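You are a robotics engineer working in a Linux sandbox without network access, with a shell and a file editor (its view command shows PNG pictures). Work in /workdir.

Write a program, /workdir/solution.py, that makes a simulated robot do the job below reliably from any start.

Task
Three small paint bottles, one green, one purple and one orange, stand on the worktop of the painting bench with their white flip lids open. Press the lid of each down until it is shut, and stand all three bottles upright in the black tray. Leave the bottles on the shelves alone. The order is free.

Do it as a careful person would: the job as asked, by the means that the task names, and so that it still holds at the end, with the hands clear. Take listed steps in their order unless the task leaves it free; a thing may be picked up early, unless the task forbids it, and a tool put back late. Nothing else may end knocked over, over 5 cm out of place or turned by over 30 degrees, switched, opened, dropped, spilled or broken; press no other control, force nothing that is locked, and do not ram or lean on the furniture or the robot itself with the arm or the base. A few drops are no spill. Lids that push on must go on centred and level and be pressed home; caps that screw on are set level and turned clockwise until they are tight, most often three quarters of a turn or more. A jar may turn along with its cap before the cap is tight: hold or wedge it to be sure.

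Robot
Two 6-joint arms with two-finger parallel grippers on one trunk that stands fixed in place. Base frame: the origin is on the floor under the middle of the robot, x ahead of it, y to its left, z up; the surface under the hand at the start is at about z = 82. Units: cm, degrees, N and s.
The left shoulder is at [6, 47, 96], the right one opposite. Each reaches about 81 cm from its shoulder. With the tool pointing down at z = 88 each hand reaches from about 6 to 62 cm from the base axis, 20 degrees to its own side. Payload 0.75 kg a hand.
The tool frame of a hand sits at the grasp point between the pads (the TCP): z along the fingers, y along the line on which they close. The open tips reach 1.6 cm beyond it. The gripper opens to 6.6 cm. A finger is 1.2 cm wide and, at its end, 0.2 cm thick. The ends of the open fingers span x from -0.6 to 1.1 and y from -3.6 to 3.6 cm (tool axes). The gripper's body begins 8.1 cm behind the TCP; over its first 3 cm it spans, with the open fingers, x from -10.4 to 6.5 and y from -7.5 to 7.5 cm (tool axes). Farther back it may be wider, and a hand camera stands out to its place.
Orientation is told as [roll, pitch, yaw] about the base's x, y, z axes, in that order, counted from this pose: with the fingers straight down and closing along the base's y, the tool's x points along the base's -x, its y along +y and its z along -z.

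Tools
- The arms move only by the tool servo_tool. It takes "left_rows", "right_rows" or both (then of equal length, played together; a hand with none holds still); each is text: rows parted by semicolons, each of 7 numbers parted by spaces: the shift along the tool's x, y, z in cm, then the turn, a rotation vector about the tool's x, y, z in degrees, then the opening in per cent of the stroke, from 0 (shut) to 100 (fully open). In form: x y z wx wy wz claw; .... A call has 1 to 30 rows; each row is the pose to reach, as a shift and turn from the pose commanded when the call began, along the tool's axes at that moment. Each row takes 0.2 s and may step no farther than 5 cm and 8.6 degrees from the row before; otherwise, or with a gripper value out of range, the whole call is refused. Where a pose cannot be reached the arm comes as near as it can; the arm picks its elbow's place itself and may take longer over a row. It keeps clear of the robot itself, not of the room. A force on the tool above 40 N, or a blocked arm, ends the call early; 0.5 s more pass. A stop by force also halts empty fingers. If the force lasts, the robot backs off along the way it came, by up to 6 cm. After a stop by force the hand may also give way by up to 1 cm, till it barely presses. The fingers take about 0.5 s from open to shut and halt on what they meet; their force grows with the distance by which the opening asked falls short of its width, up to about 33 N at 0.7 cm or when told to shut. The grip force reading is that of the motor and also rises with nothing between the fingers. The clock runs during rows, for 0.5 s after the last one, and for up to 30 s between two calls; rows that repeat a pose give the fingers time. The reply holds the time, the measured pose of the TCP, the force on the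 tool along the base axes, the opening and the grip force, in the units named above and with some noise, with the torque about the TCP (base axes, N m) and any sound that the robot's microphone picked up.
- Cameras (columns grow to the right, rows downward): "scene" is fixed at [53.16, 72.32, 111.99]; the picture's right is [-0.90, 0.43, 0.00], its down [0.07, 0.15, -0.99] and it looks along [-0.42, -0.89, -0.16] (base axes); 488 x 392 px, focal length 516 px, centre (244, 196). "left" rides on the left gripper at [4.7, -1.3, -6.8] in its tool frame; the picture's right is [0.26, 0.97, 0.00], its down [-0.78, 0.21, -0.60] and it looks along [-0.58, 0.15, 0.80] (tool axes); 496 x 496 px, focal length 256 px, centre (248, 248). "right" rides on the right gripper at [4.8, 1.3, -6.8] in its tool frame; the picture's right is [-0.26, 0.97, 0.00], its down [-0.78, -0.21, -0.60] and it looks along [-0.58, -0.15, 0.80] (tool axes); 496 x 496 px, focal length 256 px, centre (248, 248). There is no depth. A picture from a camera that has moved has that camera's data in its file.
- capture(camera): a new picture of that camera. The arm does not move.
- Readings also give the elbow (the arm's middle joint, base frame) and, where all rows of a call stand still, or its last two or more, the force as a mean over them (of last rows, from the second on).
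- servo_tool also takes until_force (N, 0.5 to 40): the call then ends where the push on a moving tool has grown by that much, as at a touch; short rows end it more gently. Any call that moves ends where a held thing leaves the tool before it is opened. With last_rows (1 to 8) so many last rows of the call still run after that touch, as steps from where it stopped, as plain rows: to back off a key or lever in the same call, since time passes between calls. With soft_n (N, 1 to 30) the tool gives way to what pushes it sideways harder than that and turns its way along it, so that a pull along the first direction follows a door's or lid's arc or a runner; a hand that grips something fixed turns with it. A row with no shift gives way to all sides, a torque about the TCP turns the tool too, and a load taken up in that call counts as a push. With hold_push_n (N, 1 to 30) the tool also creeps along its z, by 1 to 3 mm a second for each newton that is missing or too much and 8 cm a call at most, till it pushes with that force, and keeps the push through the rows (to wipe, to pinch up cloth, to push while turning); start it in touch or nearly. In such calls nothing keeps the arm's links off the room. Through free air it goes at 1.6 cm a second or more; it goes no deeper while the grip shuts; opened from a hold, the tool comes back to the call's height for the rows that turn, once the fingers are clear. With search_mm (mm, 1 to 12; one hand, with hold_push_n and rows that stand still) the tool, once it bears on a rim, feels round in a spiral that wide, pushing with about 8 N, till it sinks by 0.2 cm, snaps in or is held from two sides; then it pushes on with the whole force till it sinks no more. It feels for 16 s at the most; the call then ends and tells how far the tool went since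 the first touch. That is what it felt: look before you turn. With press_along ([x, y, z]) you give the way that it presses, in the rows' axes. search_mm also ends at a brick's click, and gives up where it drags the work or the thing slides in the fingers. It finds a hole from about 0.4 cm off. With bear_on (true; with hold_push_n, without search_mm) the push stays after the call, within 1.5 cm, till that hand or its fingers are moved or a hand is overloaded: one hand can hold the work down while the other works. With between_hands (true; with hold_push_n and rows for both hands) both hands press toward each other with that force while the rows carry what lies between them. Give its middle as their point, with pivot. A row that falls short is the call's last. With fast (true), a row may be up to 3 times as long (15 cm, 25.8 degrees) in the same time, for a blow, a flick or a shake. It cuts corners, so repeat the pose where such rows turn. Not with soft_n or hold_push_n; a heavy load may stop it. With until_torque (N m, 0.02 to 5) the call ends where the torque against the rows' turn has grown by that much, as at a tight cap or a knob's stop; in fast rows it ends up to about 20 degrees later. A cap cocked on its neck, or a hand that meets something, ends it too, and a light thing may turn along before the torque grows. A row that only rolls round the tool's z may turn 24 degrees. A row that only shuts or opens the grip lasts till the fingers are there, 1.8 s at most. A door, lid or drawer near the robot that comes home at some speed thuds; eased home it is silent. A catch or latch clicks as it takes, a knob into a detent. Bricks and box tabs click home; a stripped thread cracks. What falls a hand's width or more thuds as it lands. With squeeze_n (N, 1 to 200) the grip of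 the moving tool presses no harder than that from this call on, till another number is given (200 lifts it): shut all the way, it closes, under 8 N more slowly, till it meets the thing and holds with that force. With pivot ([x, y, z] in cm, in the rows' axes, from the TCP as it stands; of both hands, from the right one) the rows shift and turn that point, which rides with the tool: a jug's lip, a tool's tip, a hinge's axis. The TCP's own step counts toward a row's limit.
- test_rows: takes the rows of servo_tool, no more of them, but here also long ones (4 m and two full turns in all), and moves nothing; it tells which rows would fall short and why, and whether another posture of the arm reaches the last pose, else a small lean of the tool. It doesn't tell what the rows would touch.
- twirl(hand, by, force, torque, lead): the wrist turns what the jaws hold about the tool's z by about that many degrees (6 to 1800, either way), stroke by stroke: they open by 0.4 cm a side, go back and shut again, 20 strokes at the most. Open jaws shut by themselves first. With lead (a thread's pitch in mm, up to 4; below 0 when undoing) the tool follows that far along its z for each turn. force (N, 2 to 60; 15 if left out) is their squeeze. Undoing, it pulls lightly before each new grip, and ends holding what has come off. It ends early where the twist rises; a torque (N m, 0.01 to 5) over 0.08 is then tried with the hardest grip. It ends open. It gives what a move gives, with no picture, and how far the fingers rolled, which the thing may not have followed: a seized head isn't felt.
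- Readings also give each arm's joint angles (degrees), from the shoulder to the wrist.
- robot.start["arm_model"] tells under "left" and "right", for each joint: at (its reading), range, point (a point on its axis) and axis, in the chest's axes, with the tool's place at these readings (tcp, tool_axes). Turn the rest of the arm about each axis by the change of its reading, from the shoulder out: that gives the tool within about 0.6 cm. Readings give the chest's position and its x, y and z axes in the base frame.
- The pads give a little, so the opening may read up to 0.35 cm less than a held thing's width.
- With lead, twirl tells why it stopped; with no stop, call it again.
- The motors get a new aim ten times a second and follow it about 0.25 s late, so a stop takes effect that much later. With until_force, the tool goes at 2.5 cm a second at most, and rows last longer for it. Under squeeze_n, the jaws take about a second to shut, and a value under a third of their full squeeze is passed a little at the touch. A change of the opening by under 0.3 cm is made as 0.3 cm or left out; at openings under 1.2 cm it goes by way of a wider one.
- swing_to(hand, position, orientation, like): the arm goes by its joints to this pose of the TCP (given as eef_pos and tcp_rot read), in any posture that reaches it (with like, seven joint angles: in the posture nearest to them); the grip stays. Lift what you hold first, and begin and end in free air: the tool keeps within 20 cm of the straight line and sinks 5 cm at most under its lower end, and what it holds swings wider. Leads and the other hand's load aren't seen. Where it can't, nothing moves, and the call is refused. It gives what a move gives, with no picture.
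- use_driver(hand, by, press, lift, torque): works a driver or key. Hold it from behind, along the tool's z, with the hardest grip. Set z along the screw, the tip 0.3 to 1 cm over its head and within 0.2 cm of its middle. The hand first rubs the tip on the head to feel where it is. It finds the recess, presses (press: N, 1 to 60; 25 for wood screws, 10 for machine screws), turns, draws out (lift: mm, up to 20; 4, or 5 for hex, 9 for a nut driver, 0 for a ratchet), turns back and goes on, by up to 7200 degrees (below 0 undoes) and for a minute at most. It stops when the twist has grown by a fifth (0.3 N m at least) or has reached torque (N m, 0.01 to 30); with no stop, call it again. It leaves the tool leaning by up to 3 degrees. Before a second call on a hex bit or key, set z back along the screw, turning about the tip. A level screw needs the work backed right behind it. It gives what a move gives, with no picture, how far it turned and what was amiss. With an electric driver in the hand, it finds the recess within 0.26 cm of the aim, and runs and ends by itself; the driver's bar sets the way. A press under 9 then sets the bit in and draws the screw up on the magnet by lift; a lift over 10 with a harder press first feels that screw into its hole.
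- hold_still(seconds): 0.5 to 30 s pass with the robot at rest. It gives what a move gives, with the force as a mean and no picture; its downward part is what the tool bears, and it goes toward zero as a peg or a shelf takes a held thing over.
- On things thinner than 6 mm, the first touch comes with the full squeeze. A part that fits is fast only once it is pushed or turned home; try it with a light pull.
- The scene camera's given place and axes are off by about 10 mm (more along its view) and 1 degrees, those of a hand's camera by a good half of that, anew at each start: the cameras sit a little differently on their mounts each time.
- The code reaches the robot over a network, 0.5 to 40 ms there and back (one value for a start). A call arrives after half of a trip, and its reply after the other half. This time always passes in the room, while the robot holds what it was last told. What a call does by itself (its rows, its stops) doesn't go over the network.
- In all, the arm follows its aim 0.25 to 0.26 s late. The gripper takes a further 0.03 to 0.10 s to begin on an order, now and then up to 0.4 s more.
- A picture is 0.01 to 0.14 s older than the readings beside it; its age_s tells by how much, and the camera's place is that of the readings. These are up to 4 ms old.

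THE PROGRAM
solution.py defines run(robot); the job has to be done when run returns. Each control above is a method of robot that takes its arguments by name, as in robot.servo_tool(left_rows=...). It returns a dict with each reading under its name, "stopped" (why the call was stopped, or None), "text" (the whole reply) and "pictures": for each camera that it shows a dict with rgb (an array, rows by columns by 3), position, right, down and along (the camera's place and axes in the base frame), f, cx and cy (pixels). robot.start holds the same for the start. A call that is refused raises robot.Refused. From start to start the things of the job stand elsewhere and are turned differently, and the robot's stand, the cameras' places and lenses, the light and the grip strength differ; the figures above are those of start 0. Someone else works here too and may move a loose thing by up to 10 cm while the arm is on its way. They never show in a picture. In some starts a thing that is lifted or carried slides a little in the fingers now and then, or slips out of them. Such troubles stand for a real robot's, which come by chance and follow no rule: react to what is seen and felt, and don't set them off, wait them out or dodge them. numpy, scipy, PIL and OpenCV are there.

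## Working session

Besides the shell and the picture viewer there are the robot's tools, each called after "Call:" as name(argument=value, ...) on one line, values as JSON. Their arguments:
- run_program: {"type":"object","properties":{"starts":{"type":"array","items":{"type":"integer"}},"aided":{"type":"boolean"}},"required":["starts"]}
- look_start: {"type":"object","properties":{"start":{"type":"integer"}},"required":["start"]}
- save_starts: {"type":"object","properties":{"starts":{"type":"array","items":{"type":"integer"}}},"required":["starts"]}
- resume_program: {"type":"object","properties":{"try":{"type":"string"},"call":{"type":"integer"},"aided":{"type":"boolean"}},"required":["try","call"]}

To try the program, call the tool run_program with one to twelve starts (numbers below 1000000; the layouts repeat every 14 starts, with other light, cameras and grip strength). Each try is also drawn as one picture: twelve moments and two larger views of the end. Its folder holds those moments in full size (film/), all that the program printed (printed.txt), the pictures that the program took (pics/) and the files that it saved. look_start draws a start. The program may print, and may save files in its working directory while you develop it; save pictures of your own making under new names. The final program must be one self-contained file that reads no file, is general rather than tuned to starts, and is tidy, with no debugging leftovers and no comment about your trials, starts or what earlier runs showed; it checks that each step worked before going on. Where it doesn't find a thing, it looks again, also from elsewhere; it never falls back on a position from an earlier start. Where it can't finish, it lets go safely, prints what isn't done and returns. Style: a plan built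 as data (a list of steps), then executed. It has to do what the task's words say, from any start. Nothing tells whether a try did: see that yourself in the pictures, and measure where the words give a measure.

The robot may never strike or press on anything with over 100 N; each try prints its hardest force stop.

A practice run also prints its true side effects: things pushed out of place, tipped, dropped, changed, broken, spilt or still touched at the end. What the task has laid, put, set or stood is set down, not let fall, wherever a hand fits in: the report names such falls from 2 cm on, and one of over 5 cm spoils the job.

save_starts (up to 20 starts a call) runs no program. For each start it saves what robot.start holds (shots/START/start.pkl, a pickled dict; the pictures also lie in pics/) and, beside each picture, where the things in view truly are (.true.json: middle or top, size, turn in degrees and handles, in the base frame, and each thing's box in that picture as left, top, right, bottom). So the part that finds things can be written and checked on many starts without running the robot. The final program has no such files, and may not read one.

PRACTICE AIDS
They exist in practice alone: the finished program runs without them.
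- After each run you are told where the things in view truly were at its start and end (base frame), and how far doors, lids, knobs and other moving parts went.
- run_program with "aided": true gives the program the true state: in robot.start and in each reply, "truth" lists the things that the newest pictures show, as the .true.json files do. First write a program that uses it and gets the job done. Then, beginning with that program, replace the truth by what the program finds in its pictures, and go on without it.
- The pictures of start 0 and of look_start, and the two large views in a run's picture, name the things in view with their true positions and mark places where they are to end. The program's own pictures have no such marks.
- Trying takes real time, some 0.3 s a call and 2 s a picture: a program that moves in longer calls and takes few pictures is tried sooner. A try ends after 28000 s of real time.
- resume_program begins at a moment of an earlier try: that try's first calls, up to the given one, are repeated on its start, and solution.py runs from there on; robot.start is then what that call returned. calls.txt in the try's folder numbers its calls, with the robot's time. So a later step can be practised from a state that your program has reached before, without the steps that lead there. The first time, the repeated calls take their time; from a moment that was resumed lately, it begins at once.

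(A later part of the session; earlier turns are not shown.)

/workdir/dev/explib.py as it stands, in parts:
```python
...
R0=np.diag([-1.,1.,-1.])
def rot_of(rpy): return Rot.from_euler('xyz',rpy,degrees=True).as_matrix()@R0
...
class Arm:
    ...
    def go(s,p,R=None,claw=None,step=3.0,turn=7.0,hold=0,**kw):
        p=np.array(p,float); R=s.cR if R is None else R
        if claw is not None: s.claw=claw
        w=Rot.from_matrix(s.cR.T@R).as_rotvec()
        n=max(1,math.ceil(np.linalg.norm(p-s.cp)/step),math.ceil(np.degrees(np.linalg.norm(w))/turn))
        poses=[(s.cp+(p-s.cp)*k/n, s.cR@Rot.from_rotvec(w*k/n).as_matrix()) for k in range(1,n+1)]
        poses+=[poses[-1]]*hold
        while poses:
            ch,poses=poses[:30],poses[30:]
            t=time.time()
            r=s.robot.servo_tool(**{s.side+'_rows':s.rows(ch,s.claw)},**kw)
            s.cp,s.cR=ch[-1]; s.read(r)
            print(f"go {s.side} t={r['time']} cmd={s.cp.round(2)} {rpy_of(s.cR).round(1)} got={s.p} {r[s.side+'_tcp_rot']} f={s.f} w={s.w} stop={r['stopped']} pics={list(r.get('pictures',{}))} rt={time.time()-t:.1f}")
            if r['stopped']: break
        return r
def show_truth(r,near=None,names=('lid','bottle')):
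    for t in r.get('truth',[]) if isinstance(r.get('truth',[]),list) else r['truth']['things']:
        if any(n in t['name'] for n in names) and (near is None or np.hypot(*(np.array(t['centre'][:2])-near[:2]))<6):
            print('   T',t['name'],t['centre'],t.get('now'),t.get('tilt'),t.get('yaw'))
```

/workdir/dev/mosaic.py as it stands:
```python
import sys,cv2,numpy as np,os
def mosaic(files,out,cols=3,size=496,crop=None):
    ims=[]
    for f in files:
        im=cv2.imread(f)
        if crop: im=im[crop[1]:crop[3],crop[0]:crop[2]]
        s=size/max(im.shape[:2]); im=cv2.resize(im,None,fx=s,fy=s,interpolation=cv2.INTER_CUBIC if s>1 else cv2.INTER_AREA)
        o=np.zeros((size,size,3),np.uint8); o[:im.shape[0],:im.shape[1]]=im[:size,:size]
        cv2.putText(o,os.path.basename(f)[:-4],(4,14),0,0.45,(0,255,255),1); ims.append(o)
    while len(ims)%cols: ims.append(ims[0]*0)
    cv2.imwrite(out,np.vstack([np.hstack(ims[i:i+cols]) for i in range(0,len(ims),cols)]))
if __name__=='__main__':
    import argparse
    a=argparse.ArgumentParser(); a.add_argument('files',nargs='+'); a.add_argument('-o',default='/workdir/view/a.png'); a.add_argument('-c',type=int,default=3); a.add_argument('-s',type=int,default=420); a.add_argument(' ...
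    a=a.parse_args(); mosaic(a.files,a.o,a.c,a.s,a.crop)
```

View /workdir/view/a.png

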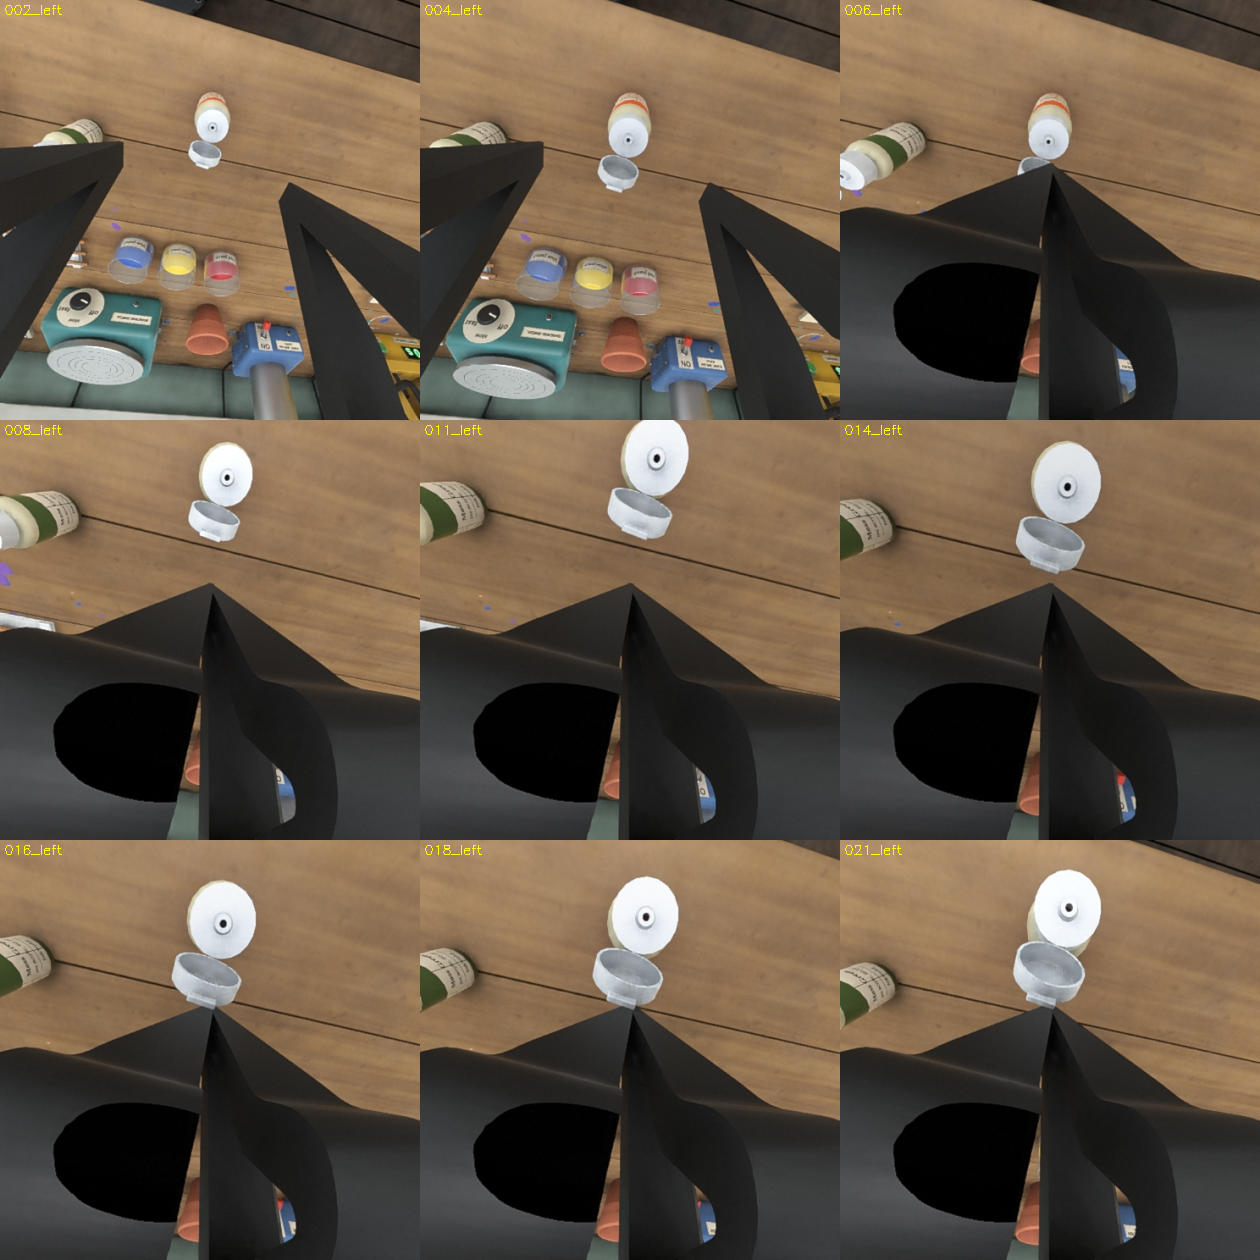

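```bash
cd /workdir; cat > dev/e2.py <<'E'
def run(robot):
    L=Arm(robot,'left')
    b=np.array([32.4,27.7,91.1])
    r=L.go(b+[5,0,9],rot_of([0,0,0]),claw=0)
    r=L.go(b+[5,0,2.2]); r=robot.capture(camera='left'); show_truth(r,b)
    for k in range(9):
        x=3.8-0.4*k
        r=L.go(b+[x,0,2.7+0.25*k],step=0.4); show_truth(r,b)
    r=robot.capture(camera='left'); show_truth(r,b)
    r=L.go(b+[2,0,10]); show_truth(r,b)
    b=np.array([38.3,13.9,91.1]); u=np.array([0.67,-0.74,0]); z=np.array([0,0,1.])
    yaw=math.degrees(math.atan2(u[1],u[0]))
    R=rot_of([0,35,yaw])
    tip=lambda p:p-1.6*R[:,2]
    r=L.go(tip(b+4.5*u+8*z),R); r=robot.capture(camera='left')
    r=L.go(tip(b+4.5*u+1.5*z)); r=robot.capture(camera='left')
    for k in range(9):
        r=L.go(tip(b+(3.0-0.3*k)*u+2.2*z),step=0.4); show_truth(r,b)
    r=robot.capture(camera='left'); show_truth(r,b)
    r=robot.capture(camera='scene')
    r=L.go(tip(b+2*u+8*z)); show_truth(r,b)
E
cat dev/explib.py dev/e2.py > solution.py
```

```text
(no output)
```

Call:
run_program(starts=[0], aided=true)

```text
start 0: the program ran to its end; ended at 23 s after 30 calls; force stops 0; side effects: none; picture: runs/003_start0/film.png
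truly, at the start (base frame, cm): flip lid middle [39.6, 12.5, 92.4], turned to 100.0 degrees (shut 0.0, open 150.0); settled paint bottle middle [38.3, 13.9, 86.5], turned -138.0 degrees; block tray top [37.9, -8.9, 82.4], turned -90.0 degrees; flip lid middle [36.9, -31.5, 92.4], turned to 100.0 degrees (shut 0.0, open 150.0); settled paint bottle middle [36.9, -33.4, 86.5], turned 1.0 degrees; flip lid middle [34.3, 27.5, 92.4], turned to 100.0 degrees (shut 0.0, open 150.0); settled paint bottle middle [32.4, 27.7, 86.5], turned -96.0 degrees; soil block tray middle [37.9, -8.9, 83.2], turned -90.0 degrees; medium clay pot middle [59.5, -16.0, 87.3], turned 148.0 degrees; wide paint brush middle [53.8, 3.7, 83.1], turned 0.0 degrees; wide paint brush middle [56.5, 3.5, 83.1], turned 0.0 degrees; wide paint brush middle [59.2, 3.3, 83.1], turned 0.0 degrees; ceramic brush rest middle [58.0, 4.5, 82.3], turned -90.0 degrees; blue paint jar middle [57.0, 20.0, 84.6], turned -90.0 degrees; wide paint brush middle [61.9, 3.1, 83.1], turned 0.0 degrees; banded clay pot middle [61.0, -30.0, 87.3], turned -91.0 degrees
truly, at the end (base frame, cm): flip lid middle [39.6, 12.5, 92.4], turned to 100.0 degrees (shut 0.0, open 150.0); settled paint bottle middle [38.3, 13.9, 86.5], turned -138.0 degrees; block tray top [37.9, -8.9, 82.4], turned -90.0 degrees; flip lid middle [36.9, -31.5, 92.4], turned to 100.0 degrees (shut 0.0, open 150.0); settled paint bottle middle [36.9, -33.4, 86.5], turned 1.0 degrees; flip lid middle [34.3, 27.5, 92.4], turned to 98.5 degrees (shut 0.0, open 150.0); settled paint bottle middle [32.4, 27.7, 86.5], turned -96.0 degrees; soil block tray middle [37.9, -8.9, 83.2], turned -90.0 degrees; blue paint jar middle [57.0, 20.0, 84.6], turned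 -90.0 degrees; wide paint brush middle [53.8, 3.7, 83.1], turned 0.0 degrees; wide paint brush middle [56.5, 3.5, 83.1], turned 0.0 degrees; ceramic brush rest middle [58.0, 4.5, 82.3], turned -90.0 degrees; wide paint brush middle [59.2, 3.3, 83.1], turned 0.0 degrees; red paint jar middle [57.0, 35.0, 84.6], turned -90.0 degrees; medium clay pot middle [59.5, -16.0, 87.3], turned 148.0 degrees; wide paint brush middle [61.9, 3.1, 83.1], turned 0.0 degrees
truly, parts that move: flip lid turns from 0 (shut) to 150 (open) degrees: 100 at the start, 100 to 100 on the way, 100 at the end; flip lid turns from 0 (shut) to 150 (open) degrees: 100 at the start, 100 to 100 on the way, 100 at the end; flip lid turns from 0 (shut) to 150 (open) degrees: 100 at the start, 98.5 to 100 on the way, 98.5 at the end; markers drawer slides from 0 (shut) to 330 (open) mm: 0 at the start, 0 to 0 on the way, 0 at the end; flip lid turns from 0 (shut) to 150 (open) degrees: 99.7 at the start, 99.7 to 99.7 on the way, 99.7 at the end; flip lid turns from 0 (shut) to 150 (open) degrees: 99.1 at the start, 99.1 to 99.1 on the way, 99.1 at the end; flip lid turns from 0 (shut) to 150 (open) degrees: 98.9 at the start, 98.9 to 98.9 on the way, 98.9 at the end; flip lid turns from 0 (shut) to 150 (open) degrees: 98.8 at the start, 98.8 to 98.8 on the way, 98.8 at the end
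3.9, 86.5] None 0 -138.0
go left t=17.6 cmd=[40.72 11.22 94.61] [ -0.   35.  -47.8] got=[39.28 15.99 93.19] [3.7, 26.3, -32.2] f=[ 21.  -18.6   0.4] w=0.0 stop=None pics=[] rt=1.8
   T flip lid [39.6, 12.5, 92.4] 100.0 None None
   T settled paint bottle [38.3, 13.9, 86.5] None 0 -138.0
go left t=18.3 cmd=[40.52 11.44 94.61] [ -0.   35.  -47.8] got=[39.08 16.15 93.24] [3.7, 26.3, -32.2] f=[ 21.4 -18.7   1.4] w=0.0 stop=None pics=[] rt=1.1
   T flip lid [39.6, 12.5, 92.4] 100.0 None None
   T settled paint bottle [38.3, 13.9, 86.5] None 0 -138.0
go left t=19.0 cmd=[40.32 11.67 94.61] [ -0.   35.  -47.8] got=[38.79 16.29 93.19] [3.7, 26.3, -32.2] f=[ 21.1 -18.    0.5] w=0.0 stop=None pics=[] rt=1.3
   T flip lid [39.6, 12.5, 92.4] 100.0 None None
   T settled paint bottle [38.3, 13.9, 86.5] None 0 -138.0
go left t=19.7 cmd=[40.12 11.89 94.61] [ -0.   35.  -47.8] got=[38.63 16.47 93.09] [3.7, 26.3, -32.2] f=[ 20.  -18.8  -0.1] w=0.0 stop=None pics=[] rt=1.2
   T flip lid [39.6, 12.5, 92.4] 100.0 None None
   T settled paint bottle [38.3, 13.9, 86.5] None 0 -138.0
go left t=20.4 cmd=[39.92 12.11 94.61] [ -0.   35.  -47.8] got=[38.39 16.68 93.02] [3.7, 26.3, -32.2] f=[ 19.7 -16.7   0.6] w=0.0 stop=None pics=[] rt=1.2
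   T flip lid [39.6, 12.5, 92.4] 100.0 None None
   T settled paint bottle [38.3, 13.9, 86.5] None 0 -138.0
go left t=21.1 cmd=[39.72 12.33 94.61] [ -0.   35.  -47.8] got=[38.11 16.9  93.04] [3.7, 26.2, -32.2] f=[ 19.1 -17.    0.2] w=0.0 stop=None pics=[] rt=1.2
   T flip lid [39.6, 12.5, 92.4] 100.0 None None
   T settled paint bottle [38.3, 13.9, 86.5] None 0 -138.0
go left t=21.8 cmd=[39.52 12.55 94.61] [ -0.   35.  -47.8] got=[37.88 17.09 93.03] [3.7, 26.2, -32.2] f=[ 19.3 -17.1   1. ] w=0.0 stop=None pics=[] rt=1.3
   T flip lid [39.6, 12.5, 92.4] 100.0 None None
   T settled paint bottle [38.3, 13.9, 86.5] None 0 -138.0
go left t=22.5 cmd=[39.32 12.78 94.61] [ -0.   35.  -47.8] got=[37.69 17.27 93.05] [3.7, 26.3, -32.2] f=[ 18.5 -15.8   0. ] w=0.0 stop=None pics=[] rt=1.4
   T flip lid [39.6, 12.5, 92.4] 100.0 None None
   T settled paint bottle [38.3, 13.9, 86.5] None 0 -138.0
   T flip lid [39.6, 12.5, 92.4] 100.0 None None
   T settled paint bottle [38.3, 13.9, 86.5] None 0 -138.0
go left t=23.5 cmd=[ 40.26  11.74 100.41] [ -0.   35.  -47.8] got=[37.71 16.78 98.81] [3.7, 26.1, -32.1] f=[-0.5  1.4 -7.4] w=0.0 stop=None pics=[] rt=1.7
   T flip lid [39.6, 12.5, 92.4] 100.0 None None
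   T settled paint bottle [38.3, 13.9, 86.5] None 0 -138.0
```

```bash
cd /workdir; d=$(ls -d runs/* | tail -1); echo $d; cut -c1-130 $d/printed.txt | sed 's/None None//; s/settled paint //' | awk '/^go/{printf "\n%s", $0; next}{printf " |%s",$0}' | sed -E 's/ f=\[[^|]*//; s/go left //'
```

```text
runs/003_start0

t=1.8 cmd=[ 37.4  27.7 100.1] [ 0.  0. -0.] got=[ 37.35  27.49 100.31] [-0.2, 0.2, 0.1]
t=2.9 cmd=[37.4 27.7 93.3] [ 0.  0. -0.] got=[37.41 27.54 94.09] [-0.6, -0.4, 0.1]|   T flip lid [34.3, 27.5, 92.4] 100.0  |   T bottle [32.4, 27.7, 86.5] None 0 -96.0
t=4.2 cmd=[36.2 27.7 93.8] [ 0.  0. -0.] got=[36.32 27.76 93.16] [0.3, 1.1, 0.1]|   T flip lid [34.3, 27.5, 92.4] 100.0  |   T bottle [32.4, 27.7, 86.5] None 0 -96.0
t=5.1 cmd=[35.8  27.7  94.05] [ 0.  0. -0.] got=[36.04 27.68 93.41] [0.2, 0.8, 0.1]|   T flip lid [34.1, 27.5, 92.4] 99.7  |   T bottle [32.3, 27.7, 86.6] None 1 -96.0
t=6.0 cmd=[35.4 27.7 94.3] [ 0.  0. -0.] got=[35.7  27.62 93.66] [0.1, 0.7, 0.1]|   T flip lid [33.8, 27.4, 92.5] 99.1  |   T bottle [32.2, 27.7, 86.6] None 2 -96.0
t=6.9 cmd=[35.   27.7  94.55] [ 0.  0. -0.] got=[35.31 27.61 93.91] [0.1, 0.8, 0.1]|   T flip lid [33.5, 27.4, 92.6] 98.9  |   T bottle [32.1, 27.7, 86.7] None 4 -96.0
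t=7.8 cmd=[34.6 27.7 94.8] [ 0.  0. -0.] got=[34.83 27.56 94.26] [0.1, 0.7, 0.1]|   T flip lid [33.1, 27.3, 92.7] 98.8  |   T bottle [31.9, 27.6, 86.7] None 6 -96.0
t=8.7 cmd=[34.2  27.7  95.05] [ 0.  0. -0.] got=[34.53 27.6  94.47] [0.1, 0.7, 0.1]|   T flip lid [32.8, 27.3, 92.7] 98.7  |   T bottle [31.8, 27.6, 86.7] None 8 -96.0
t=9.6 cmd=[33.8 27.7 95.3] [ 0.  0. -0.] got=[34.13 27.59 94.78] [0.1, 0.7, 0.1]|   T flip lid [32.5, 27.2, 92.8] 98.6  |   T bottle [31.6, 27.6, 86.7] None 10 -96.0
t=10.5 cmd=[33.4  27.7  95.55] [ 0.  0. -0.] got=[33.63 27.62 94.93] [0.1, 0.7, 0.1]|   T flip lid [32.1, 27.2, 92.9] 98.6  |   T bottle [31.4, 27.6, 86.8] None 12 -96.0
t=11.4 cmd=[33.  27.7 95.8] [ 0.  0. -0.] got=[33.32 27.56 95.2 ] [0.1, 0.7, 0.1]|   T flip lid [31.8, 27.1, 92.9] 98.6  |   T bottle [31.3, 27.5, 86.8] None 14 -96.0 |   T flip lid [31.8, 27.1, 92.9] 98.6  |   T bottle [31.3, 27.5, 86.8] None 14 -96.0
t=12.3 cmd=[ 34.4  27.7 101.1] [ 0.  0. -0.] got=[ 34.39  27.68 100.17] [0.5, 1.3, 0.1]|   T flip lid [34.4, 27.5, 92.4] 98.5  |   T bottle [32.5, 27.7, 86.6] None 1 -96.0
t=14.2 cmd=[ 41.93   9.89 100.41] [ -0.   35.  -47.8] got=[ 39.86  15.33 100.96] [3.0, 24.2, -32.1]
t=15.4 cmd=[41.93  9.89 93.91] [ -0.   35.  -47.8] got=[40.68 14.68 94.97] [3.2, 24.0, -32.4]
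t=16.9 cmd=[40.93 11.   94.61] [ -0.   35.  -47.8] got=[39.52 15.81 93.21] [3.7, 26.4, -32.2]|   T flip lid [39.6, 12.5, 92.4] 100.0  |   T bottle [38.3, 13.9, 86.5] None 0 -138.0
t=17.6 cmd=[40.72 11.22 94.61] [ -0.   35.  -47.8] got=[39.28 15.99 93.19] [3.7, 26.3, -32.2]|   T flip lid [39.6, 12.5, 92.4] 100.0  |   T bottle [38.3, 13.9, 86.5] None 0 -138.0
t=18.3 cmd=[40.52 11.44 94.61] [ -0.   35.  -47.8] got=[39.08 16.15 93.24] [3.7, 26.3, -32.2]|   T flip lid [39.6, 12.5, 92.4] 100.0  |   T bottle [38.3, 13.9, 86.5] None 0 -138.0
t=19.0 cmd=[40.32 11.67 94.61] [ -0.   35.  -47.8] got=[38.79 16.29 93.19] [3.7, 26.3, -32.2]|   T flip lid [39.6, 12.5, 92.4] 100.0  |   T bottle [38.3, 13.9, 86.5] None 0 -138.0
t=19.7 cmd=[40.12 11.89 94.61] [ -0.   35.  -47.8] got=[38.63 16.47 93.09] [3.7, 26.3, -32.2]|   T flip lid [39.6, 12.5, 92.4] 100.0  |   T bottle [38.3, 13.9, 86.5] None 0 -138.0
t=20.4 cmd=[39.92 12.11 94.61] [ -0.   35.  -47.8] got=[38.39 16.68 93.02] [3.7, 26.3, -32.2]|   T flip lid [39.6, 12.5, 92.4] 100.0  |   T bottle [38.3, 13.9, 86.5] None 0 -138.0
t=21.1 cmd=[39.72 12.33 94.61] [ -0.   35.  -47.8] got=[38.11 16.9  93.04] [3.7, 26.2, -32.2]|   T flip lid [39.6, 12.5, 92.4] 100.0  |   T bottle [38.3, 13.9, 86.5] None 0 -138.0
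t=21.8 cmd=[39.52 12.55 94.61] [ -0.   35.  -47.8] got=[37.88 17.09 93.03] [3.7, 26.2, -32.2]|   T flip lid [39.6, 12.5, 92.4] 100.0  |   T bottle [38.3, 13.9, 86.5] None 0 -138.0
t=22.5 cmd=[39.32 12.78 94.61] [ -0.   35.  -47.8] got=[37.69 17.27 93.05] [3.7, 26.3, -32.2]|   T flip lid [39.6, 12.5, 92.4] 100.0  |   T bottle [38.3, 13.9, 86.5] None 0 -138.0 |   T flip lid [39.6, 12.5, 92.4] 100.0  |   T bottle [38.3, 13.9, 86.5] None 0 -138.0
t=23.5 cmd=[ 40.26  11.74 100.41] [ -0.   35.  -47.8] got=[37.71 16.78 98.81] [3.7, 26.1, -32.1]|   T flip lid [39.6, 12.5, 92.4] 100.0  |   T bottle [38.3, 13.9, 86.5] None 0 -138.0
```

```bash
cd /workdir; cat > /tmp/err.py <<'E'
import json,pickle,numpy as np
for s in range(20):
    st=pickle.load(open(f'shots/{s}/start.pkl','rb'))
    line=f'{s:2d}'
    for c in ['left','right','scene']:
        p=st['pictures'][c]; M=np.array([p['right'],p['down'],p['along']]); line+=f' |{c[0]}'
        n=0
        for t in json.load(open(f'shots/{s}/pics/000_{c}.true.json'))['things']:
            if 'box' in t and (t['name']=='flip lid' or 'jar' in t['name'] or 'medium' in t['name']):
                b=t['box']
                if min(b[:2])<2 or b[2]>p['rgb'].shape[1]-3 or b[3]>p['rgb'].shape[0]-3: continue
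                v=M@(np.array(t['centre'])-p['position']); u=v[:2]/v[2]*p['f']+[p['cx'],p['cy']]
                n+=1
                if n<4: line+=f" ({(b[0]+b[2])/2-u[0]:.0f},{(b[1]+b[3])/2-u[1]:.0f})@{v[2]:.0f}"
    print(line)
E
python3 /tmp/err.py; cd runs/003_start0/pics; ls | tr '\n' ' '; cd ../../002_start0/pics; python3 ../../../dev/mosaic.py 012_scene.png 026_scene.png -c 2 -s 640 --crop 0 0 392 392
```

```text
 0 |l (-2,5)@27 (2,1)@26 (4,8)@44 |r (3,16)@23 (8,14)@38 |s (-6,-2)@62 (-3,-3)@103 (-8,-0)@51
 1 |l (-9,-1)@42 (-7,-2)@34 |r (-3,2)@41 |s (18,-12)@55 (14,-6)@101 (13,-10)@59
 2 |l (8,20)@20 (10,16)@39 (9,18)@40 |r (1,9)@42 |s (13,-14)@50 (15,-5)@106 (12,-10)@65
 3 |l |r (14,-12)@38 |s (6,-1)@91 (6,1)@55 (5,-2)@109
 4 |l (1,-4)@26 (0,-4)@25 (1,-3)@42 |r (-6,-6)@35 |s (-12,0)@66 (-9,-1)@113 (-12,1)@59
 5 |l (11,-5)@33 (8,-6)@46 (8,-5)@47 |r (-0,-10)@25 (2,-7)@44 |s (7,-2)@104 (9,-5)@66 (7,-2)@93
 6 |l (-1,-10)@22 (-19,-3)@16 (2,-5)@39 |r |s (13,-3)@113 (9,3)@57 (12,-4)@99
 7 |l (-16,3)@20 (3,-5)@36 (-1,-0)@35 |r (-4,1)@25 (-9,-0)@38 |s (4,-2)@64 (2,2)@109 (1,-0)@67
 8 |l (-0,3)@24 (-1,-7)@22 (3,1)@39 |r (-26,-12)@41 |s (4,-0)@91 (5,1)@54 (4,-1)@105
 9 |l (7,-9)@31 (7,-7)@45 |r (3,11)@38 |s (5,6)@57 (-3,1)@102 (1,6)@55
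10 |l (-9,-7)@19 (-22,-8)@15 (-4,3)@35 |r |s (18,2)@52 (14,4)@114 (16,2)@63
11 |l |r (1,3)@32 (0,6)@44 |s (-5,-4)@93 (-6,-4)@123 (-5,-4)@101
12 |l (4,10)@22 (-4,11)@23 (5,11)@39 |r |s (-2,-5)@103 (-7,-9)@59 (-2,-5)@109
13 |l (3,9)@39 (10,5)@30 |r (-4,1)@19 (-18,14)@37 |s (1,10)@62 (2,6)@98 (7,8)@59
14 |l (3,12)@27 (1,8)@27 (5,12)@45 |r (7,-4)@23 (12,4)@38 |s (18,-8)@62 (16,-6)@101 (16,-9)@51
15 |l (-5,4)@33 (-0,1)@25 (-8,2)@43 |r (1,0)@41 |s (-11,1)@91 (-11,0)@68 (-10,1)@100
16 |l (12,16)@27 (5,13)@20 (8,14)@39 |r (-4,9)@30 (12,12)@38 |s (10,-4)@112 (15,1)@54 (9,-3)@105
17 |l (18,8)@23 (5,19)@22 (47,40)@32 |r (16,-17)@31 (7,-13)@38 |s (2,3)@85 (-3,-1)@53 (4,4)@103
18 |l (0,-4)@30 (1,-4)@28 (1,-3)@45 |r (1,3)@38 |s (7,-10)@63 (4,-7)@101 (8,-11)@59
19 |l (10,1)@33 (9,-1)@46 (9,-0)@47 |r (-10,-29)@25 (4,-11)@45 |s (-5,5)@56 (-3,9)@111 (-3,6)@68
000_left.json 000_left.png 000_right.json 000_right.png 000_scene.json 000_scene.png 003_left.json 003_left.png 015_left.json 015_left.png 018_left.json 018_left.png 020_left.json 020_left.png 032_left.json 032_left.png 033_scene.json 033_scene.png 
```

View /workdir/view/a.png

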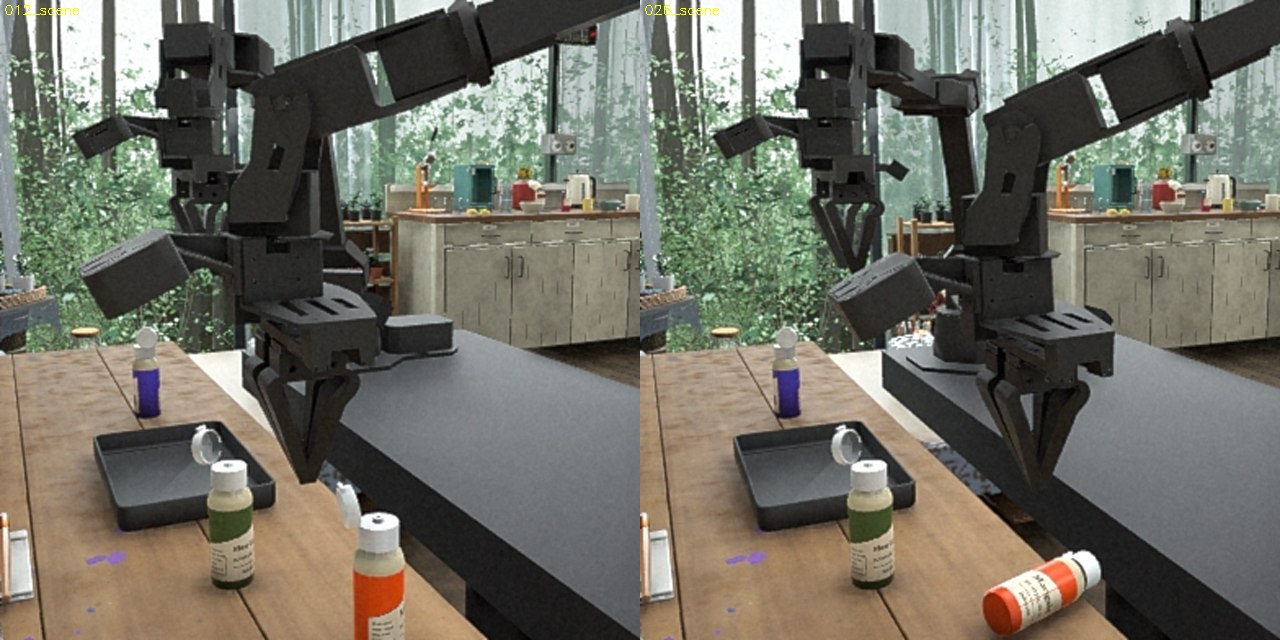

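```bash
cd /workdir; sed -i 's/^            print(f"go /            LOG.append(("go",s.side,s.cp.copy(),s.cR.copy(),len(ch),{k:v for k,v in r.items() if k not in ("pictures","truth")}))\n            if VERB: print(f"go /' dev/explib.py; sed -i 's/^R0=/LOG=[];VERB=False\nR0=/' dev/explib.py
cat > dev/e3.py <<'E'
def run(robot):
    L=Arm(robot,'left'); L.cR=R0.copy()
    def hold(t):
        r=robot.hold_still(seconds=t); LOG.append(('hold','left',L.cp.copy(),L.cR.copy(),t,{k:v for k,v in r.items() if k not in ("pictures","truth")}))
    hold(2)
    c=np.array([38,30,104.])
    L.go(c+[0,0,5]); L.go(c)
    for t in [0.5,1,2,4,8]: hold(t)
    L.go(c+[0,0,3])
    for t in [0.5,1,2,4,8]: hold(t)
    rng=np.random.default_rng(1)
    for k in range(14):
        p=c+rng.uniform(-1,1,3)*[10,12,3]; R=rot_of([0,rng.uniform(-25,25),rng.uniform(-110,30)])
        L.go(p,R,hold=1)
        for j in range(3):
            L.go(L.cp+rng.normal(0,0.6,3),L.cR@Rot.from_rotvec(rng.normal(0,1.5,3),degrees=True).as_matrix(),hold=1)
    pickle.dump((robot.start['arm_model'],{k:v for k,v in robot.start.items() if k not in ("pictures","truth")},LOG),open('log.pkl','wb'))
E
cat dev/explib.py dev/e3.py > solution.py
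```

```text
(no output)
```

Call:
run_program(starts=[0])

```text
start 0: the program ran to its end; ended at 107 s after 70 calls; force stops 0; side effects: none; picture: runs/004_start0/film.png
truly, at the start (base frame, cm): flip lid middle [39.6, 12.5, 92.4], turned to 100.0 degrees (shut 0.0, open 150.0); settled paint bottle middle [38.3, 13.9, 86.5], turned -138.0 degrees; block tray top [37.9, -8.9, 82.4], turned -90.0 degrees; flip lid middle [36.9, -31.5, 92.4], turned to 100.0 degrees (shut 0.0, open 150.0); settled paint bottle middle [36.9, -33.4, 86.5], turned 1.0 degrees; flip lid middle [34.3, 27.5, 92.4], turned to 100.0 degrees (shut 0.0, open 150.0); settled paint bottle middle [32.4, 27.7, 86.5], turned -96.0 degrees; soil block tray middle [37.9, -8.9, 83.2], turned -90.0 degrees; medium clay pot middle [59.5, -16.0, 87.3], turned 148.0 degrees; wide paint brush middle [53.8, 3.7, 83.1], turned 0.0 degrees; wide paint brush middle [56.5, 3.5, 83.1], turned 0.0 degrees; wide paint brush middle [59.2, 3.3, 83.1], turned 0.0 degrees; ceramic brush rest middle [58.0, 4.5, 82.3], turned -90.0 degrees; blue paint jar middle [57.0, 20.0, 84.6], turned -90.0 degrees; wide paint brush middle [61.9, 3.1, 83.1], turned 0.0 degrees; banded clay pot middle [61.0, -30.0, 87.3], turned -91.0 degrees
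truly, at the end (base frame, cm): flip lid middle [39.6, 12.5, 92.4], turned to 100.0 degrees (shut 0.0, open 150.0); settled paint bottle middle [38.3, 13.9, 86.5], turned -138.0 degrees; block tray top [37.9, -8.9, 82.4], turned -90.0 degrees; flip lid middle [36.9, -31.5, 92.4], turned to 100.0 degrees (shut 0.0, open 150.0); settled paint bottle middle [36.9, -33.4, 86.5], turned 1.0 degrees; flip lid middle [34.3, 27.5, 92.4], turned to 100.0 degrees (shut 0.0, open 150.0); settled paint bottle middle [32.4, 27.7, 86.5], turned -96.0 degrees; soil block tray middle [37.9, -8.9, 83.2], turned -90.0 degrees; medium clay pot middle [59.5, -16.0, 87.3], turned 148.0 degrees; yellow paint jar middle [57.0, 27.5, 84.6], turned -90.0 degrees; red paint jar middle [57.0, 35.0, 84.6], turned -90.0 degrees; wide paint brush middle [53.8, 3.7, 83.1], turned 0.0 degrees; blue paint jar middle [57.0, 20.0, 84.6], turned -90.0 degrees; wide paint brush middle [56.5, 3.5, 83.1], turned 0.0 degrees; wide paint brush middle [59.2, 3.3, 83.1], turned 0.0 degrees; ceramic brush rest middle [58.0, 4.5, 82.3], turned -90.0 degrees
truly, parts that move: flip lid turns from 0 (shut) to 150 (open) degrees: 100 at the start, 100 to 100 on the way, 100 at the end; flip lid turns from 0 (shut) to 150 (open) degrees: 100 at the start, 100 to 100 on the way, 100 at the end; flip lid turns from 0 (shut) to 150 (open) degrees: 100 at the start, 100 to 100 on the way, 100 at the end; brush washer switch turns from 0 (shut) to 44 (open) degrees: -0 at the start, -0 to -0 on the way, -0 at the end; banding wheel speed dial turns from 0 (shut) to 140 (open) degrees: 0 at the start, 0 to 0 on the way, 0 at the end
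```

```bash
cd /workdir; cat > dev/kin.py <<'E'
import numpy as np
from scipy.spatial.transform import Rotation as Rot
R0=np.diag([-1.,1.,-1.])
def rot_of(rpy): return Rot.from_euler('xyz',rpy,degrees=True).as_matrix()@R0
J=[0,1,3,4,5,6]
class Kin:
    def __init__(s,m,chest):
        s.at=np.array(m['at'])[J]; s.pt=np.array(m['point'])[J]+chest; s.ax=np.array(m['axis'])[J]; s.ax/=np.linalg.norm(s.ax,axis=1)[:,None]
        s.tcp=np.array(m['tcp'])+chest; s.R=Rot.from_matrix(np.array(m['tool_axes']).T).as_matrix(); s.rng=np.array(m['range'])[J]
    def fk(s,q):
        R=np.eye(3); t=np.zeros(3); A=[];P=[]
        for a,p,d in zip(s.ax,s.pt,np.radians(q-s.at)):
            A.append(R@a); P.append(R@p+t)
            r=Rot.from_rotvec(a*d).as_matrix(); t=t+R@(p-r@p); R=R@r
        p=R@s.tcp+t; A=np.array(A)
        return p,R@s.R,np.vstack([np.cross(A,p-np.array(P)).T,A.T])
    def ik(s,p,R,q):
        q=np.array(q,float)
        for _ in range(50):
            a,b,Jm=s.fk(q); e=np.r_[p-a,Rot.from_matrix(R@b.T).as_rotvec()]
            d=np.degrees(np.linalg.solve(Jm,e)); q+=d/max(1,abs(d).max()/15)
            if abs(d).max()<1e-3: break
        return q
E
cat > /tmp/a.py <<'E'
import sys; sys.path.insert(0,'/workdir/dev')
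from kin import *
import pickle
np.set_printoptions(precision=2,suppress=True,linewidth=200)
m,st,LOG=pickle.load(open('/workdir/runs/004_start0/log.pkl','rb'))
K=Kin(m['left'],np.array([0,0,96.]))
q0=K.at
for kind,side,cp,cR,n,r in LOG:
    q=np.array(r['left_joint angles'])[J]; p=np.array(r['left_eef_pos']); R=rot_of(r['left_tcp_rot'])
    a,b,_=K.fk(q); qm=K.ik(p,R,q); qc=K.ik(cp,cR,q)
    print(kind[0],n,'fk',a-p,'err',p-cp,'dq',qm-q0,'lag',qm-qc, 'q',qm.round(0))
    q0=qm
E
python3 /tmp/a.py | head -46
```

```text
h 2 fk [0.   0.02 0.03] err [0. 0. 0.] dq [-0.    0.03 -0.03  0.    0.05 -0.05] lag [-0.02  0.4  -0.5   0.05  0.67 -0.12] q [50.  4. 78.  0. 98. 49.]
g 5 fk [ 0.02  0.03 -0.01] err [-0.01 -0.3  -0.48] dq [-21.31  -2.01   4.57   0.08  -1.6  -21.31] lag [ 0.35  1.21 -0.54  0.13  0.85  0.26] q [28.  2. 83.  0. 97. 28.]
g 2 fk [-0.   -0.    0.02] err [ 0.02 -0.17 -0.36] dq [-0.23 -0.1   9.45  0.04 -9.27 -0.25] lag [ 0.13  1.29 -0.87  0.17  1.19  0.01] q [28.  2. 92.  0. 87. 28.]
h 0.5 fk [-0.01  0.   -0.01] err [ 0.05 -0.19 -0.43] dq [ 0.01  0.08  0.04  0.   -0.12  0.01] lag [ 0.13  1.37 -0.83  0.17  1.07  0.01] q [28.  2. 92.  0. 87. 28.]
h 1 fk [-0.01 -0.01  0.05] err [ 0.04 -0.17 -0.43] dq [-0.02 -0.03  0.04 -0.   -0.01 -0.02] lag [ 0.11  1.33 -0.79  0.17  1.06 -0.01] q [28.  2. 92.  0. 87. 28.]
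h 2 fk [-0.04 -0.01 -0.01] err [ 0.03 -0.15 -0.42] dq [ 0.   -0.09  0.1  -0.04 -0.09  0.11] lag [ 0.12  1.24 -0.7   0.13  0.97  0.1 ] q [28.  2. 92.  0. 87. 28.]
h 4 fk [0.01 0.   0.01] err [ 0.   -0.1  -0.43] dq [-0.09 -0.12  0.17  0.09 -0.09 -0.1 ] lag [ 0.02  1.12 -0.52  0.22  0.88  0.  ] q [28.  2. 93.  0. 87. 28.]
h 8 fk [-0.02 -0.01  0.03] err [-0.03 -0.06 -0.38] dq [-0.06 -0.18  0.13  0.04 -0.08 -0.06] lag [-0.03  0.93 -0.4   0.26  0.8  -0.06] q [28.  2. 93.  0. 87. 28.]
g 1 fk [-0.01  0.06 -0.04] err [ 0.   -0.08 -0.79] dq [ 0.03  0.   -4.95 -0.04  5.08 -0.05] lag [-0.01  1.03  0.27  0.21  0.17 -0.11] q [28.  2. 88.  0. 92. 28.]
h 0.5 fk [-0.    0.04 -0.  ] err [-0.01 -0.05 -0.67] dq [-0.03 -0.04 -0.18 -0.    0.22 -0.03] lag [-0.04  0.98  0.1   0.21  0.39 -0.14] q [28.  2. 88.  0. 92. 28.]
h 1 fk [0.   0.03 0.06] err [ 0.   -0.05 -0.62] dq [ 0.02 -0.04 -0.05 -0.04 -0.    0.12] lag [-0.02  0.94  0.05  0.17  0.39 -0.02] q [28.  2. 87.  0. 92. 28.]
h 2 fk [0.01 0.02 0.02] err [ 0.02 -0.06 -0.53] dq [-0.05  0.01 -0.19  0.09  0.13 -0.04] lag [-0.07  0.96 -0.14  0.25  0.52 -0.07] q [28.  2. 87.  0. 93. 28.]
h 4 fk [0.   0.02 0.05] err [ 0.01 -0.05 -0.44] dq [ 0.04 -0.14 -0.   -0.09 -0.03  0.04] lag [-0.03  0.82 -0.14  0.16  0.49 -0.03] q [28.  1. 87.  0. 93. 28.]
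h 8 fk [-0.01 -0.02  0.03] err [ 0.02 -0.05 -0.31] dq [-0.03 -0.07 -0.17  0.04  0.1  -0.03] lag [-0.06  0.75 -0.31  0.2   0.59 -0.05] q [28.  1. 87.  0. 93. 28.]
g 11 fk [-0.   -0.03 -0.01] err [-0.13 -0.16  0.51] dq [ -7.42   2.46   7.99 -15.69   4.11 -73.47] lag [ 0.01 -0.38 -0.62  0.55  0.8  -0.26] q [ 20.   4.  95. -15.  97. -46.]
g 2 fk [0.02 0.   0.03] err [-0.19  0.09  0.22] dq [-0.04  0.96 -1.18  0.01  1.1  -0.18] lag [-0.3  -0.45  0.07  0.45  0.31 -0.42] q [ 20.   5.  94. -15.  98. -46.]
g 2 fk [0.02 0.   0.05] err [-0.21  0.12  0.17] dq [ 0.95  0.89 -0.67 -0.81  0.1   0.55] lag [-0.36 -0.54  0.24  0.5   0.13 -0.65] q [ 21.   6.  93. -16.  98. -45.]
g 2 fk [0.03 0.   0.01] err [-0.08  0.16  0.22] dq [ 0.63  0.25 -0.11  0.15  0.03 -0.83] lag [-0.32 -0.18 -0.2   0.17  0.49 -0.21] q [ 22.   6.  93. -16.  98. -46.]
g 5 fk [-0.02  0.06  0.01] err [-0.28  0.06  0.1 ] dq [-13.07   6.59 -18.31  14.25  -3.74 -16.53] lag [-0.03 -0.2   0.09  0.02  0.65 -0.19] q [  9.  12.  75.  -2.  94. -63.]
g 2 fk [-0.02  0.04 -0.  ] err [-0.04 -0.07 -0.67] dq [-0.12  0.14 -1.17  0.09  0.09 -2.94] lag [-0.05  0.83  0.1   0.33  0.43  0.1 ] q [  9.  13.  74.  -2.  94. -66.]
g 2 fk [-0.02  0.05 -0.02] err [ 0.21 -0.18 -0.95] dq [-0.07 -0.06  1.24 -0.96 -2.85 -0.57] lag [-0.1   1.72 -0.65  0.62  0.77 -0.28] q [  9.  13.  75.  -3.  91. -66.]
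g 2 fk [0.02 0.02 0.  ] err [ 0.33  0.08 -1.16] dq [ 0.55 -2.11  3.45 -0.46 -2.54  0.72] lag [-0.5   1.93 -0.52  0.67  0.52 -0.44] q [  9.  10.  78.  -3.  89. -65.]
g 12 fk [-0.01  0.01  0.02] err [-0.    0.27  0.18] dq [ 22.55  14.27 -22.77   8.65  18.71  98.62] lag [-0.41 -0.14 -0.09  0.3   0.45 -0.39] q [ 32.  25.  56.   5. 108.  33.]
g 2 fk [ 0.01  0.02 -0.01] err [ 0.28 -0.1  -1.27] dq [ 0.04 -0.98  4.96 -0.03 -3.77 -1.22] lag [-0.12  2.4  -1.12  0.12  1.19  0.19] q [ 32.  24.  61.   5. 104.  32.]
g 2 fk [ 0.02  0.01 -0.01] err [ 0.16  0.19 -0.89] dq [ 0.5  -0.19 -0.12  0.2  -0.42  1.55] lag [-0.29  1.06  0.14 -0.06  0.29 -0.5 ] q [ 32.  24.  60.   6. 103.  34.]
g 2 fk [ 0.02 -0.04 -0.03] err [ 0.3  -0.08 -1.28] dq [ 0.07 -0.05  1.55  1.05 -0.31  2.83] lag [-0.14  2.   -0.51  0.05  0.46 -0.15] q [ 32.  24.  62.   7. 103.  36.]
g 6 fk [ 0.    0.04 -0.02] err [ 0.11 -0.05 -0.25] dq [  2.65 -35.26  40.75  -7.14 -16.62 -28.18] lag [-0.07  1.06 -0.61  0.05  0.82  0.5 ] q [ 35. -12. 103.  -0.  87.   8.]
g 2 fk [-0.02  0.02  0.01] err [ 0.12 -0.1  -0.16] dq [ 0.25 -0.18  0.43 -1.8  -0.09  0.17] lag [-0.31  1.12 -0.85  0.51  0.98 -0.67] q [ 35. -12. 103.  -2.  86.   8.]
g 2 fk [0.03 0.03 0.02] err [-0.17  0.09  0.63] dq [ 0.38 -0.04  0.46 -1.62 -0.38  0.12] lag [-0.27 -0.6  -0.62  0.49  0.9  -0.13] q [ 36. -12. 104.  -4.  86.   9.]
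g 2 fk [ 0.   -0.01  0.01] err [-0.17  0.11  0.19] dq [ 0.    0.24  0.03  0.61  1.02 -0.5 ] lag [-0.12 -0.53  0.16  0.21  0.17  0.01] q [ 36. -12. 104.  -3.  87.   8.]
g 4 fk [0.01 0.03 0.01] err [ 0.19  0.09 -0.29] dq [ 15.49  -6.01  12.1   -6.95 -20.48  24.87] lag [-0.67  1.05 -0.67  0.6   0.93 -0.67] q [ 51. -18. 116. -10.  67.  33.]
g 2 fk [ 0.01  0.06 -0.  ] err [-0.05  0.37  0.18] dq [ 1.38  0.5  -1.71 -0.61  1.52  1.63] lag [-0.54 -0.73  0.29  0.39  0.2  -0.51] q [ 53. -17. 114. -11.  68.  35.]
g 2 fk [ 0.   -0.02 -0.02] err [ 0.12  0.06 -0.12] dq [ 0.17  0.02  0.45 -2.59 -0.43 -1.57] lag [-0.4   0.71 -0.62  0.37  0.85 -0.44] q [ 53. -17. 114. -13.  68.  33.]
g 2 fk [-0.01 -0.01 -0.02] err [0.03 0.41 0.12] dq [ 0.22 -0.02 -0.67  0.24  0.94  0.04] lag [-0.57 -0.6   0.31  0.19  0.17 -0.49] q [ 53. -17. 114. -13.  69.  33.]
g 4 fk [-0.05  0.02 -0.  ] err [-0.16  0.22  0.22] dq [-20.46  13.58 -17.95  13.02  16.94 -28.65] lag [-0.16 -0.56  0.22  0.01  0.24 -0.48] q [33. -4. 96. -0. 86.  4.]
g 2 fk [-0.    0.05 -0.  ] err [-0.15  0.13  0.28] dq [-0.13  5.06 -3.27  1.22  1.9   1.31] lag [-0.02 -0.49  0.06 -0.05  0.31 -0.29] q [32.  1. 93.  1. 87.  6.]
g 2 fk [-0.01 -0.01 -0.01] err [ 0.21  0.07 -0.4 ] dq [ 0.28 -0.01  2.29 -0.6  -1.22 -0.01] lag [-0.36  1.25 -0.73  0.14  0.87 -0.16] q [33.  1. 95.  0. 86.  6.]
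g 2 fk [-0.01 -0.03 -0.06] err [ 0.27  0.02 -0.46] dq [ 0.64 -0.47  0.9  -1.16 -0.58  1.83] lag [-0.44  1.52 -0.92  0.3   0.95 -0.6 ] q [33.  1. 96. -1. 86.  7.]
g 11 fk [-0.    0.05  0.  ] err [-0.28  0.27  0.21] dq [  1.2    4.65  -7.97  12.9   -6.39 -65.51] lag [-0.11 -0.54  0.27  0.03  0.62  0.35] q [ 35.   6.  88.  12.  79. -58.]
g 2 fk [0.   0.02 0.02] err [-0.09  0.09  0.42] dq [-0.03 -0.05  0.09 -0.5  -0.26 -0.52] lag [-0.16 -0.26 -0.44  0.25  0.79  0.18] q [ 35.   6.  88.  12.  79. -59.]
g 2 fk [ 0.01  0.04 -0.08] err [ 0.1  -0.02 -0.78] dq [ 0.   -1.16  4.5   0.06 -3.61 -0.09] lag [-0.02  1.47 -0.55 -0.14  0.88  0.09] q [ 35.   4.  92.  12.  75. -59.]
g 2 fk [0.02 0.03 0.02] err [-0.1   0.29 -0.8 ] dq [ 0.52 -0.04  0.02 -1.33 -2.69 -0.09] lag [-0.48  0.91  0.17  0.47  0.94 -0.19] q [ 35.   4.  92.  10.  73. -59.]
g 7 fk [-0.02  0.02 -0.03] err [-0.15  0.15  0.21] dq [  5.67  11.88 -16.68 -24.81  31.8   15.87] lag [-0.2  -0.53  0.3   0.35  0.08 -0.31] q [ 41.  16.  76. -14. 104. -43.]
g 2 fk [-0.01  0.    0.02] err [-0.37  0.16  0.2 ] dq [-0.92  1.55 -1.56 -0.3   0.02 -0.84] lag [-0.05 -0.58  0.47  0.43  0.45  0.13] q [ 40.  18.  74. -15. 105. -44.]
g 2 fk [-0.03 -0.03 -0.04] err [-0.18  0.    0.5 ] dq [-0.53  0.21  0.8   0.97 -1.4   1.37] lag [ 0.16 -0.45 -0.3  -0.04  0.63 -0.3 ] q [ 39.  18.  75. -14. 103. -42.]
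g 2 fk [-0.01 -0.    0.03] err [-0.11 -0.1  -0.22] dq [-1.49  0.02  0.67  0.66 -0.83 -5.23] lag [ 0.25  0.58 -0.26 -0.12  0.61  0.19] q [ 38.  18.  76. -13. 102. -48.]Exception ignored on flushing sys.stdout:
BrokenPipeError: [Errno 32] Broken pipe
```

```bash
cd /workdir; cat > /tmp/a.py <<'E'
import sys; sys.path.insert(0,'/workdir/dev')
from kin import *
import pickle
np.set_printoptions(precision=2,suppress=True,linewidth=200)
m,st,LOG=pickle.load(open('/workdir/runs/004_start0/log.pkl','rb'))
K=Kin(m['left'],np.array([0,0,96.]))
print(np.array(m['left']['point']))
q0=K.at;D=[]
for kind,side,cp,cR,n,r in LOG:
    q=np.array(r['left_joint angles'])[J]; p=np.array(r['left_eef_pos']); R=rot_of(r['left_tcp_rot'])
    qm=K.ik(p,R,q); qc=K.ik(cp,cR,q); _,_,Jm=K.fk(qm)
    tau=Jm[:3].T@np.array(r['left_contact_force'])/100+Jm[3:].T@np.array(r['left_moment'])
    D.append((qm,qm-q0,qm-qc,tau,-Jm[2]));q0=qm
Q,DQ,LAG,TAU,LEV=[np.array(x) for x in zip(*D)]
for j in range(6):
    A=np.c_[TAU[:,j],np.ones(len(Q)),LEV[:,j]]
    c=np.linalg.lstsq(A,LAG[:,j],rcond=None)[0]
    print(j,'deg/Nm, off, lev',c.round(3),'res',np.std(A@c-LAG[:,j]).round(3),'sd',LAG[:,j].std().round(2))
    for sg in (1,-1):
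        k=DQ[:,j]*sg>0.5
        print('    ',sg,k.sum(),'tau',TAU[k,j].mean().round(2),TAU[k,j].std().round(2),'lag',LAG[k,j].mean().round(2),LAG[k,j].std().round(2))
k=DQ[:,1]<-0.5; print(np.c_[LEV[k,1],TAU[k,1],LAG[k,1],DQ[k,1]])
k=DQ[:,1]>0.5; print(np.c_[LEV[k,1],TAU[k,1],LAG[k,1],DQ[k,1]].T)
E
python3 /tmp/a.py
```

```text
[[ 6.   47.   -4.8 ]
 [ 6.   47.    0.  ]
 [ 6.   47.    0.  ]
 [11.22 40.86 29.5 ]
 [24.06 25.76 32.2 ]
 [30.47 18.21 33.55]
 [30.4  18.28 23.08]]
0 deg/Nm, off, lev [ 0.23 -0.11  0.  ] res 0.205 sd 0.23
     1 20 tau -0.33 0.48 lag -0.32 0.19
     -1 15 tau 0.35 0.35 lag 0.09 0.17
1 deg/Nm, off, lev [-0.12 -1.88  0.07] res 0.817 sd 0.89
     1 16 tau 0.68 0.7 lag -0.43 0.21
     -1 14 tau 0.05 0.89 lag 1.53 0.47
2 deg/Nm, off, lev [ 0.1  -0.44  0.01] res 0.187 sd 0.43
     1 23 tau -4.25 1.04 lag -0.68 0.2
     -1 25 tau 3.89 0.97 lag 0.15 0.15
3 deg/Nm, off, lev [-0.12  0.2   0.02] res 0.194 sd 0.2
     1 19 tau -0.01 0.18 lag 0.06 0.11
     -1 23 tau -0.07 0.19 lag 0.37 0.19
4 deg/Nm, off, lev [-0.1   0.6   0.01] res 0.228 sd 0.32
     1 16 tau 1.71 0.89 lag 0.31 0.17
     -1 27 tau -1.8 1.82 lag 0.87 0.19
5 deg/Nm, off, lev [ 3.24 -0.2  33.34] res 0.229 sd 0.26
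     1 25 tau -0.02 0.03 lag -0.37 0.17
     -1 20 tau 0.03 0.02 lag -0.0 0.26
[[ 36.37  -0.02   1.21  -2.01]
 [ 42.1   -0.72   1.93  -2.11]
 [ 44.55  -1.02   2.4   -0.98]
 [ 30.6   -0.01   1.06 -35.26]
 [ 31.6   -0.22   1.05  -6.01]
 [ 40.79   0.04   1.47  -1.16]
 [ 41.57   2.49   1.97  -1.14]
 [ 41.89   1.62   1.85  -1.3 ]
 [ 40.95  -0.52   1.91  -2.85]
 [ 44.01  -0.59   2.09  -1.16]
 [ 33.73   0.17   1.44 -26.9 ]
 [ 33.95  -0.04   1.2   -0.95]
 [ 34.05  -0.23   1.02  -1.96]
 [ 27.03  -0.27   0.85 -20.24]]
[[32.3  32.52 32.86 41.74 44.77 34.8  36.12 41.38 38.45 39.17 44.03 42.07 26.5  26.9  33.84 34.33]
 [-1.71  0.37  0.27  1.37  1.66  0.98  1.07  0.82  0.96  0.74  0.67  0.52  0.74  0.72  0.72  1.03]
 [-0.38 -0.45 -0.54 -0.2  -0.14 -0.56 -0.49 -0.54 -0.53 -0.58 -0.17  0.04 -0.8  -0.67 -0.47 -0.44]
 [ 2.46  0.96  0.89  6.59 14.27 13.58  5.06  4.65 11.88  1.55  4.82  6.72  0.95  1.66 18.74  1.93]]
```

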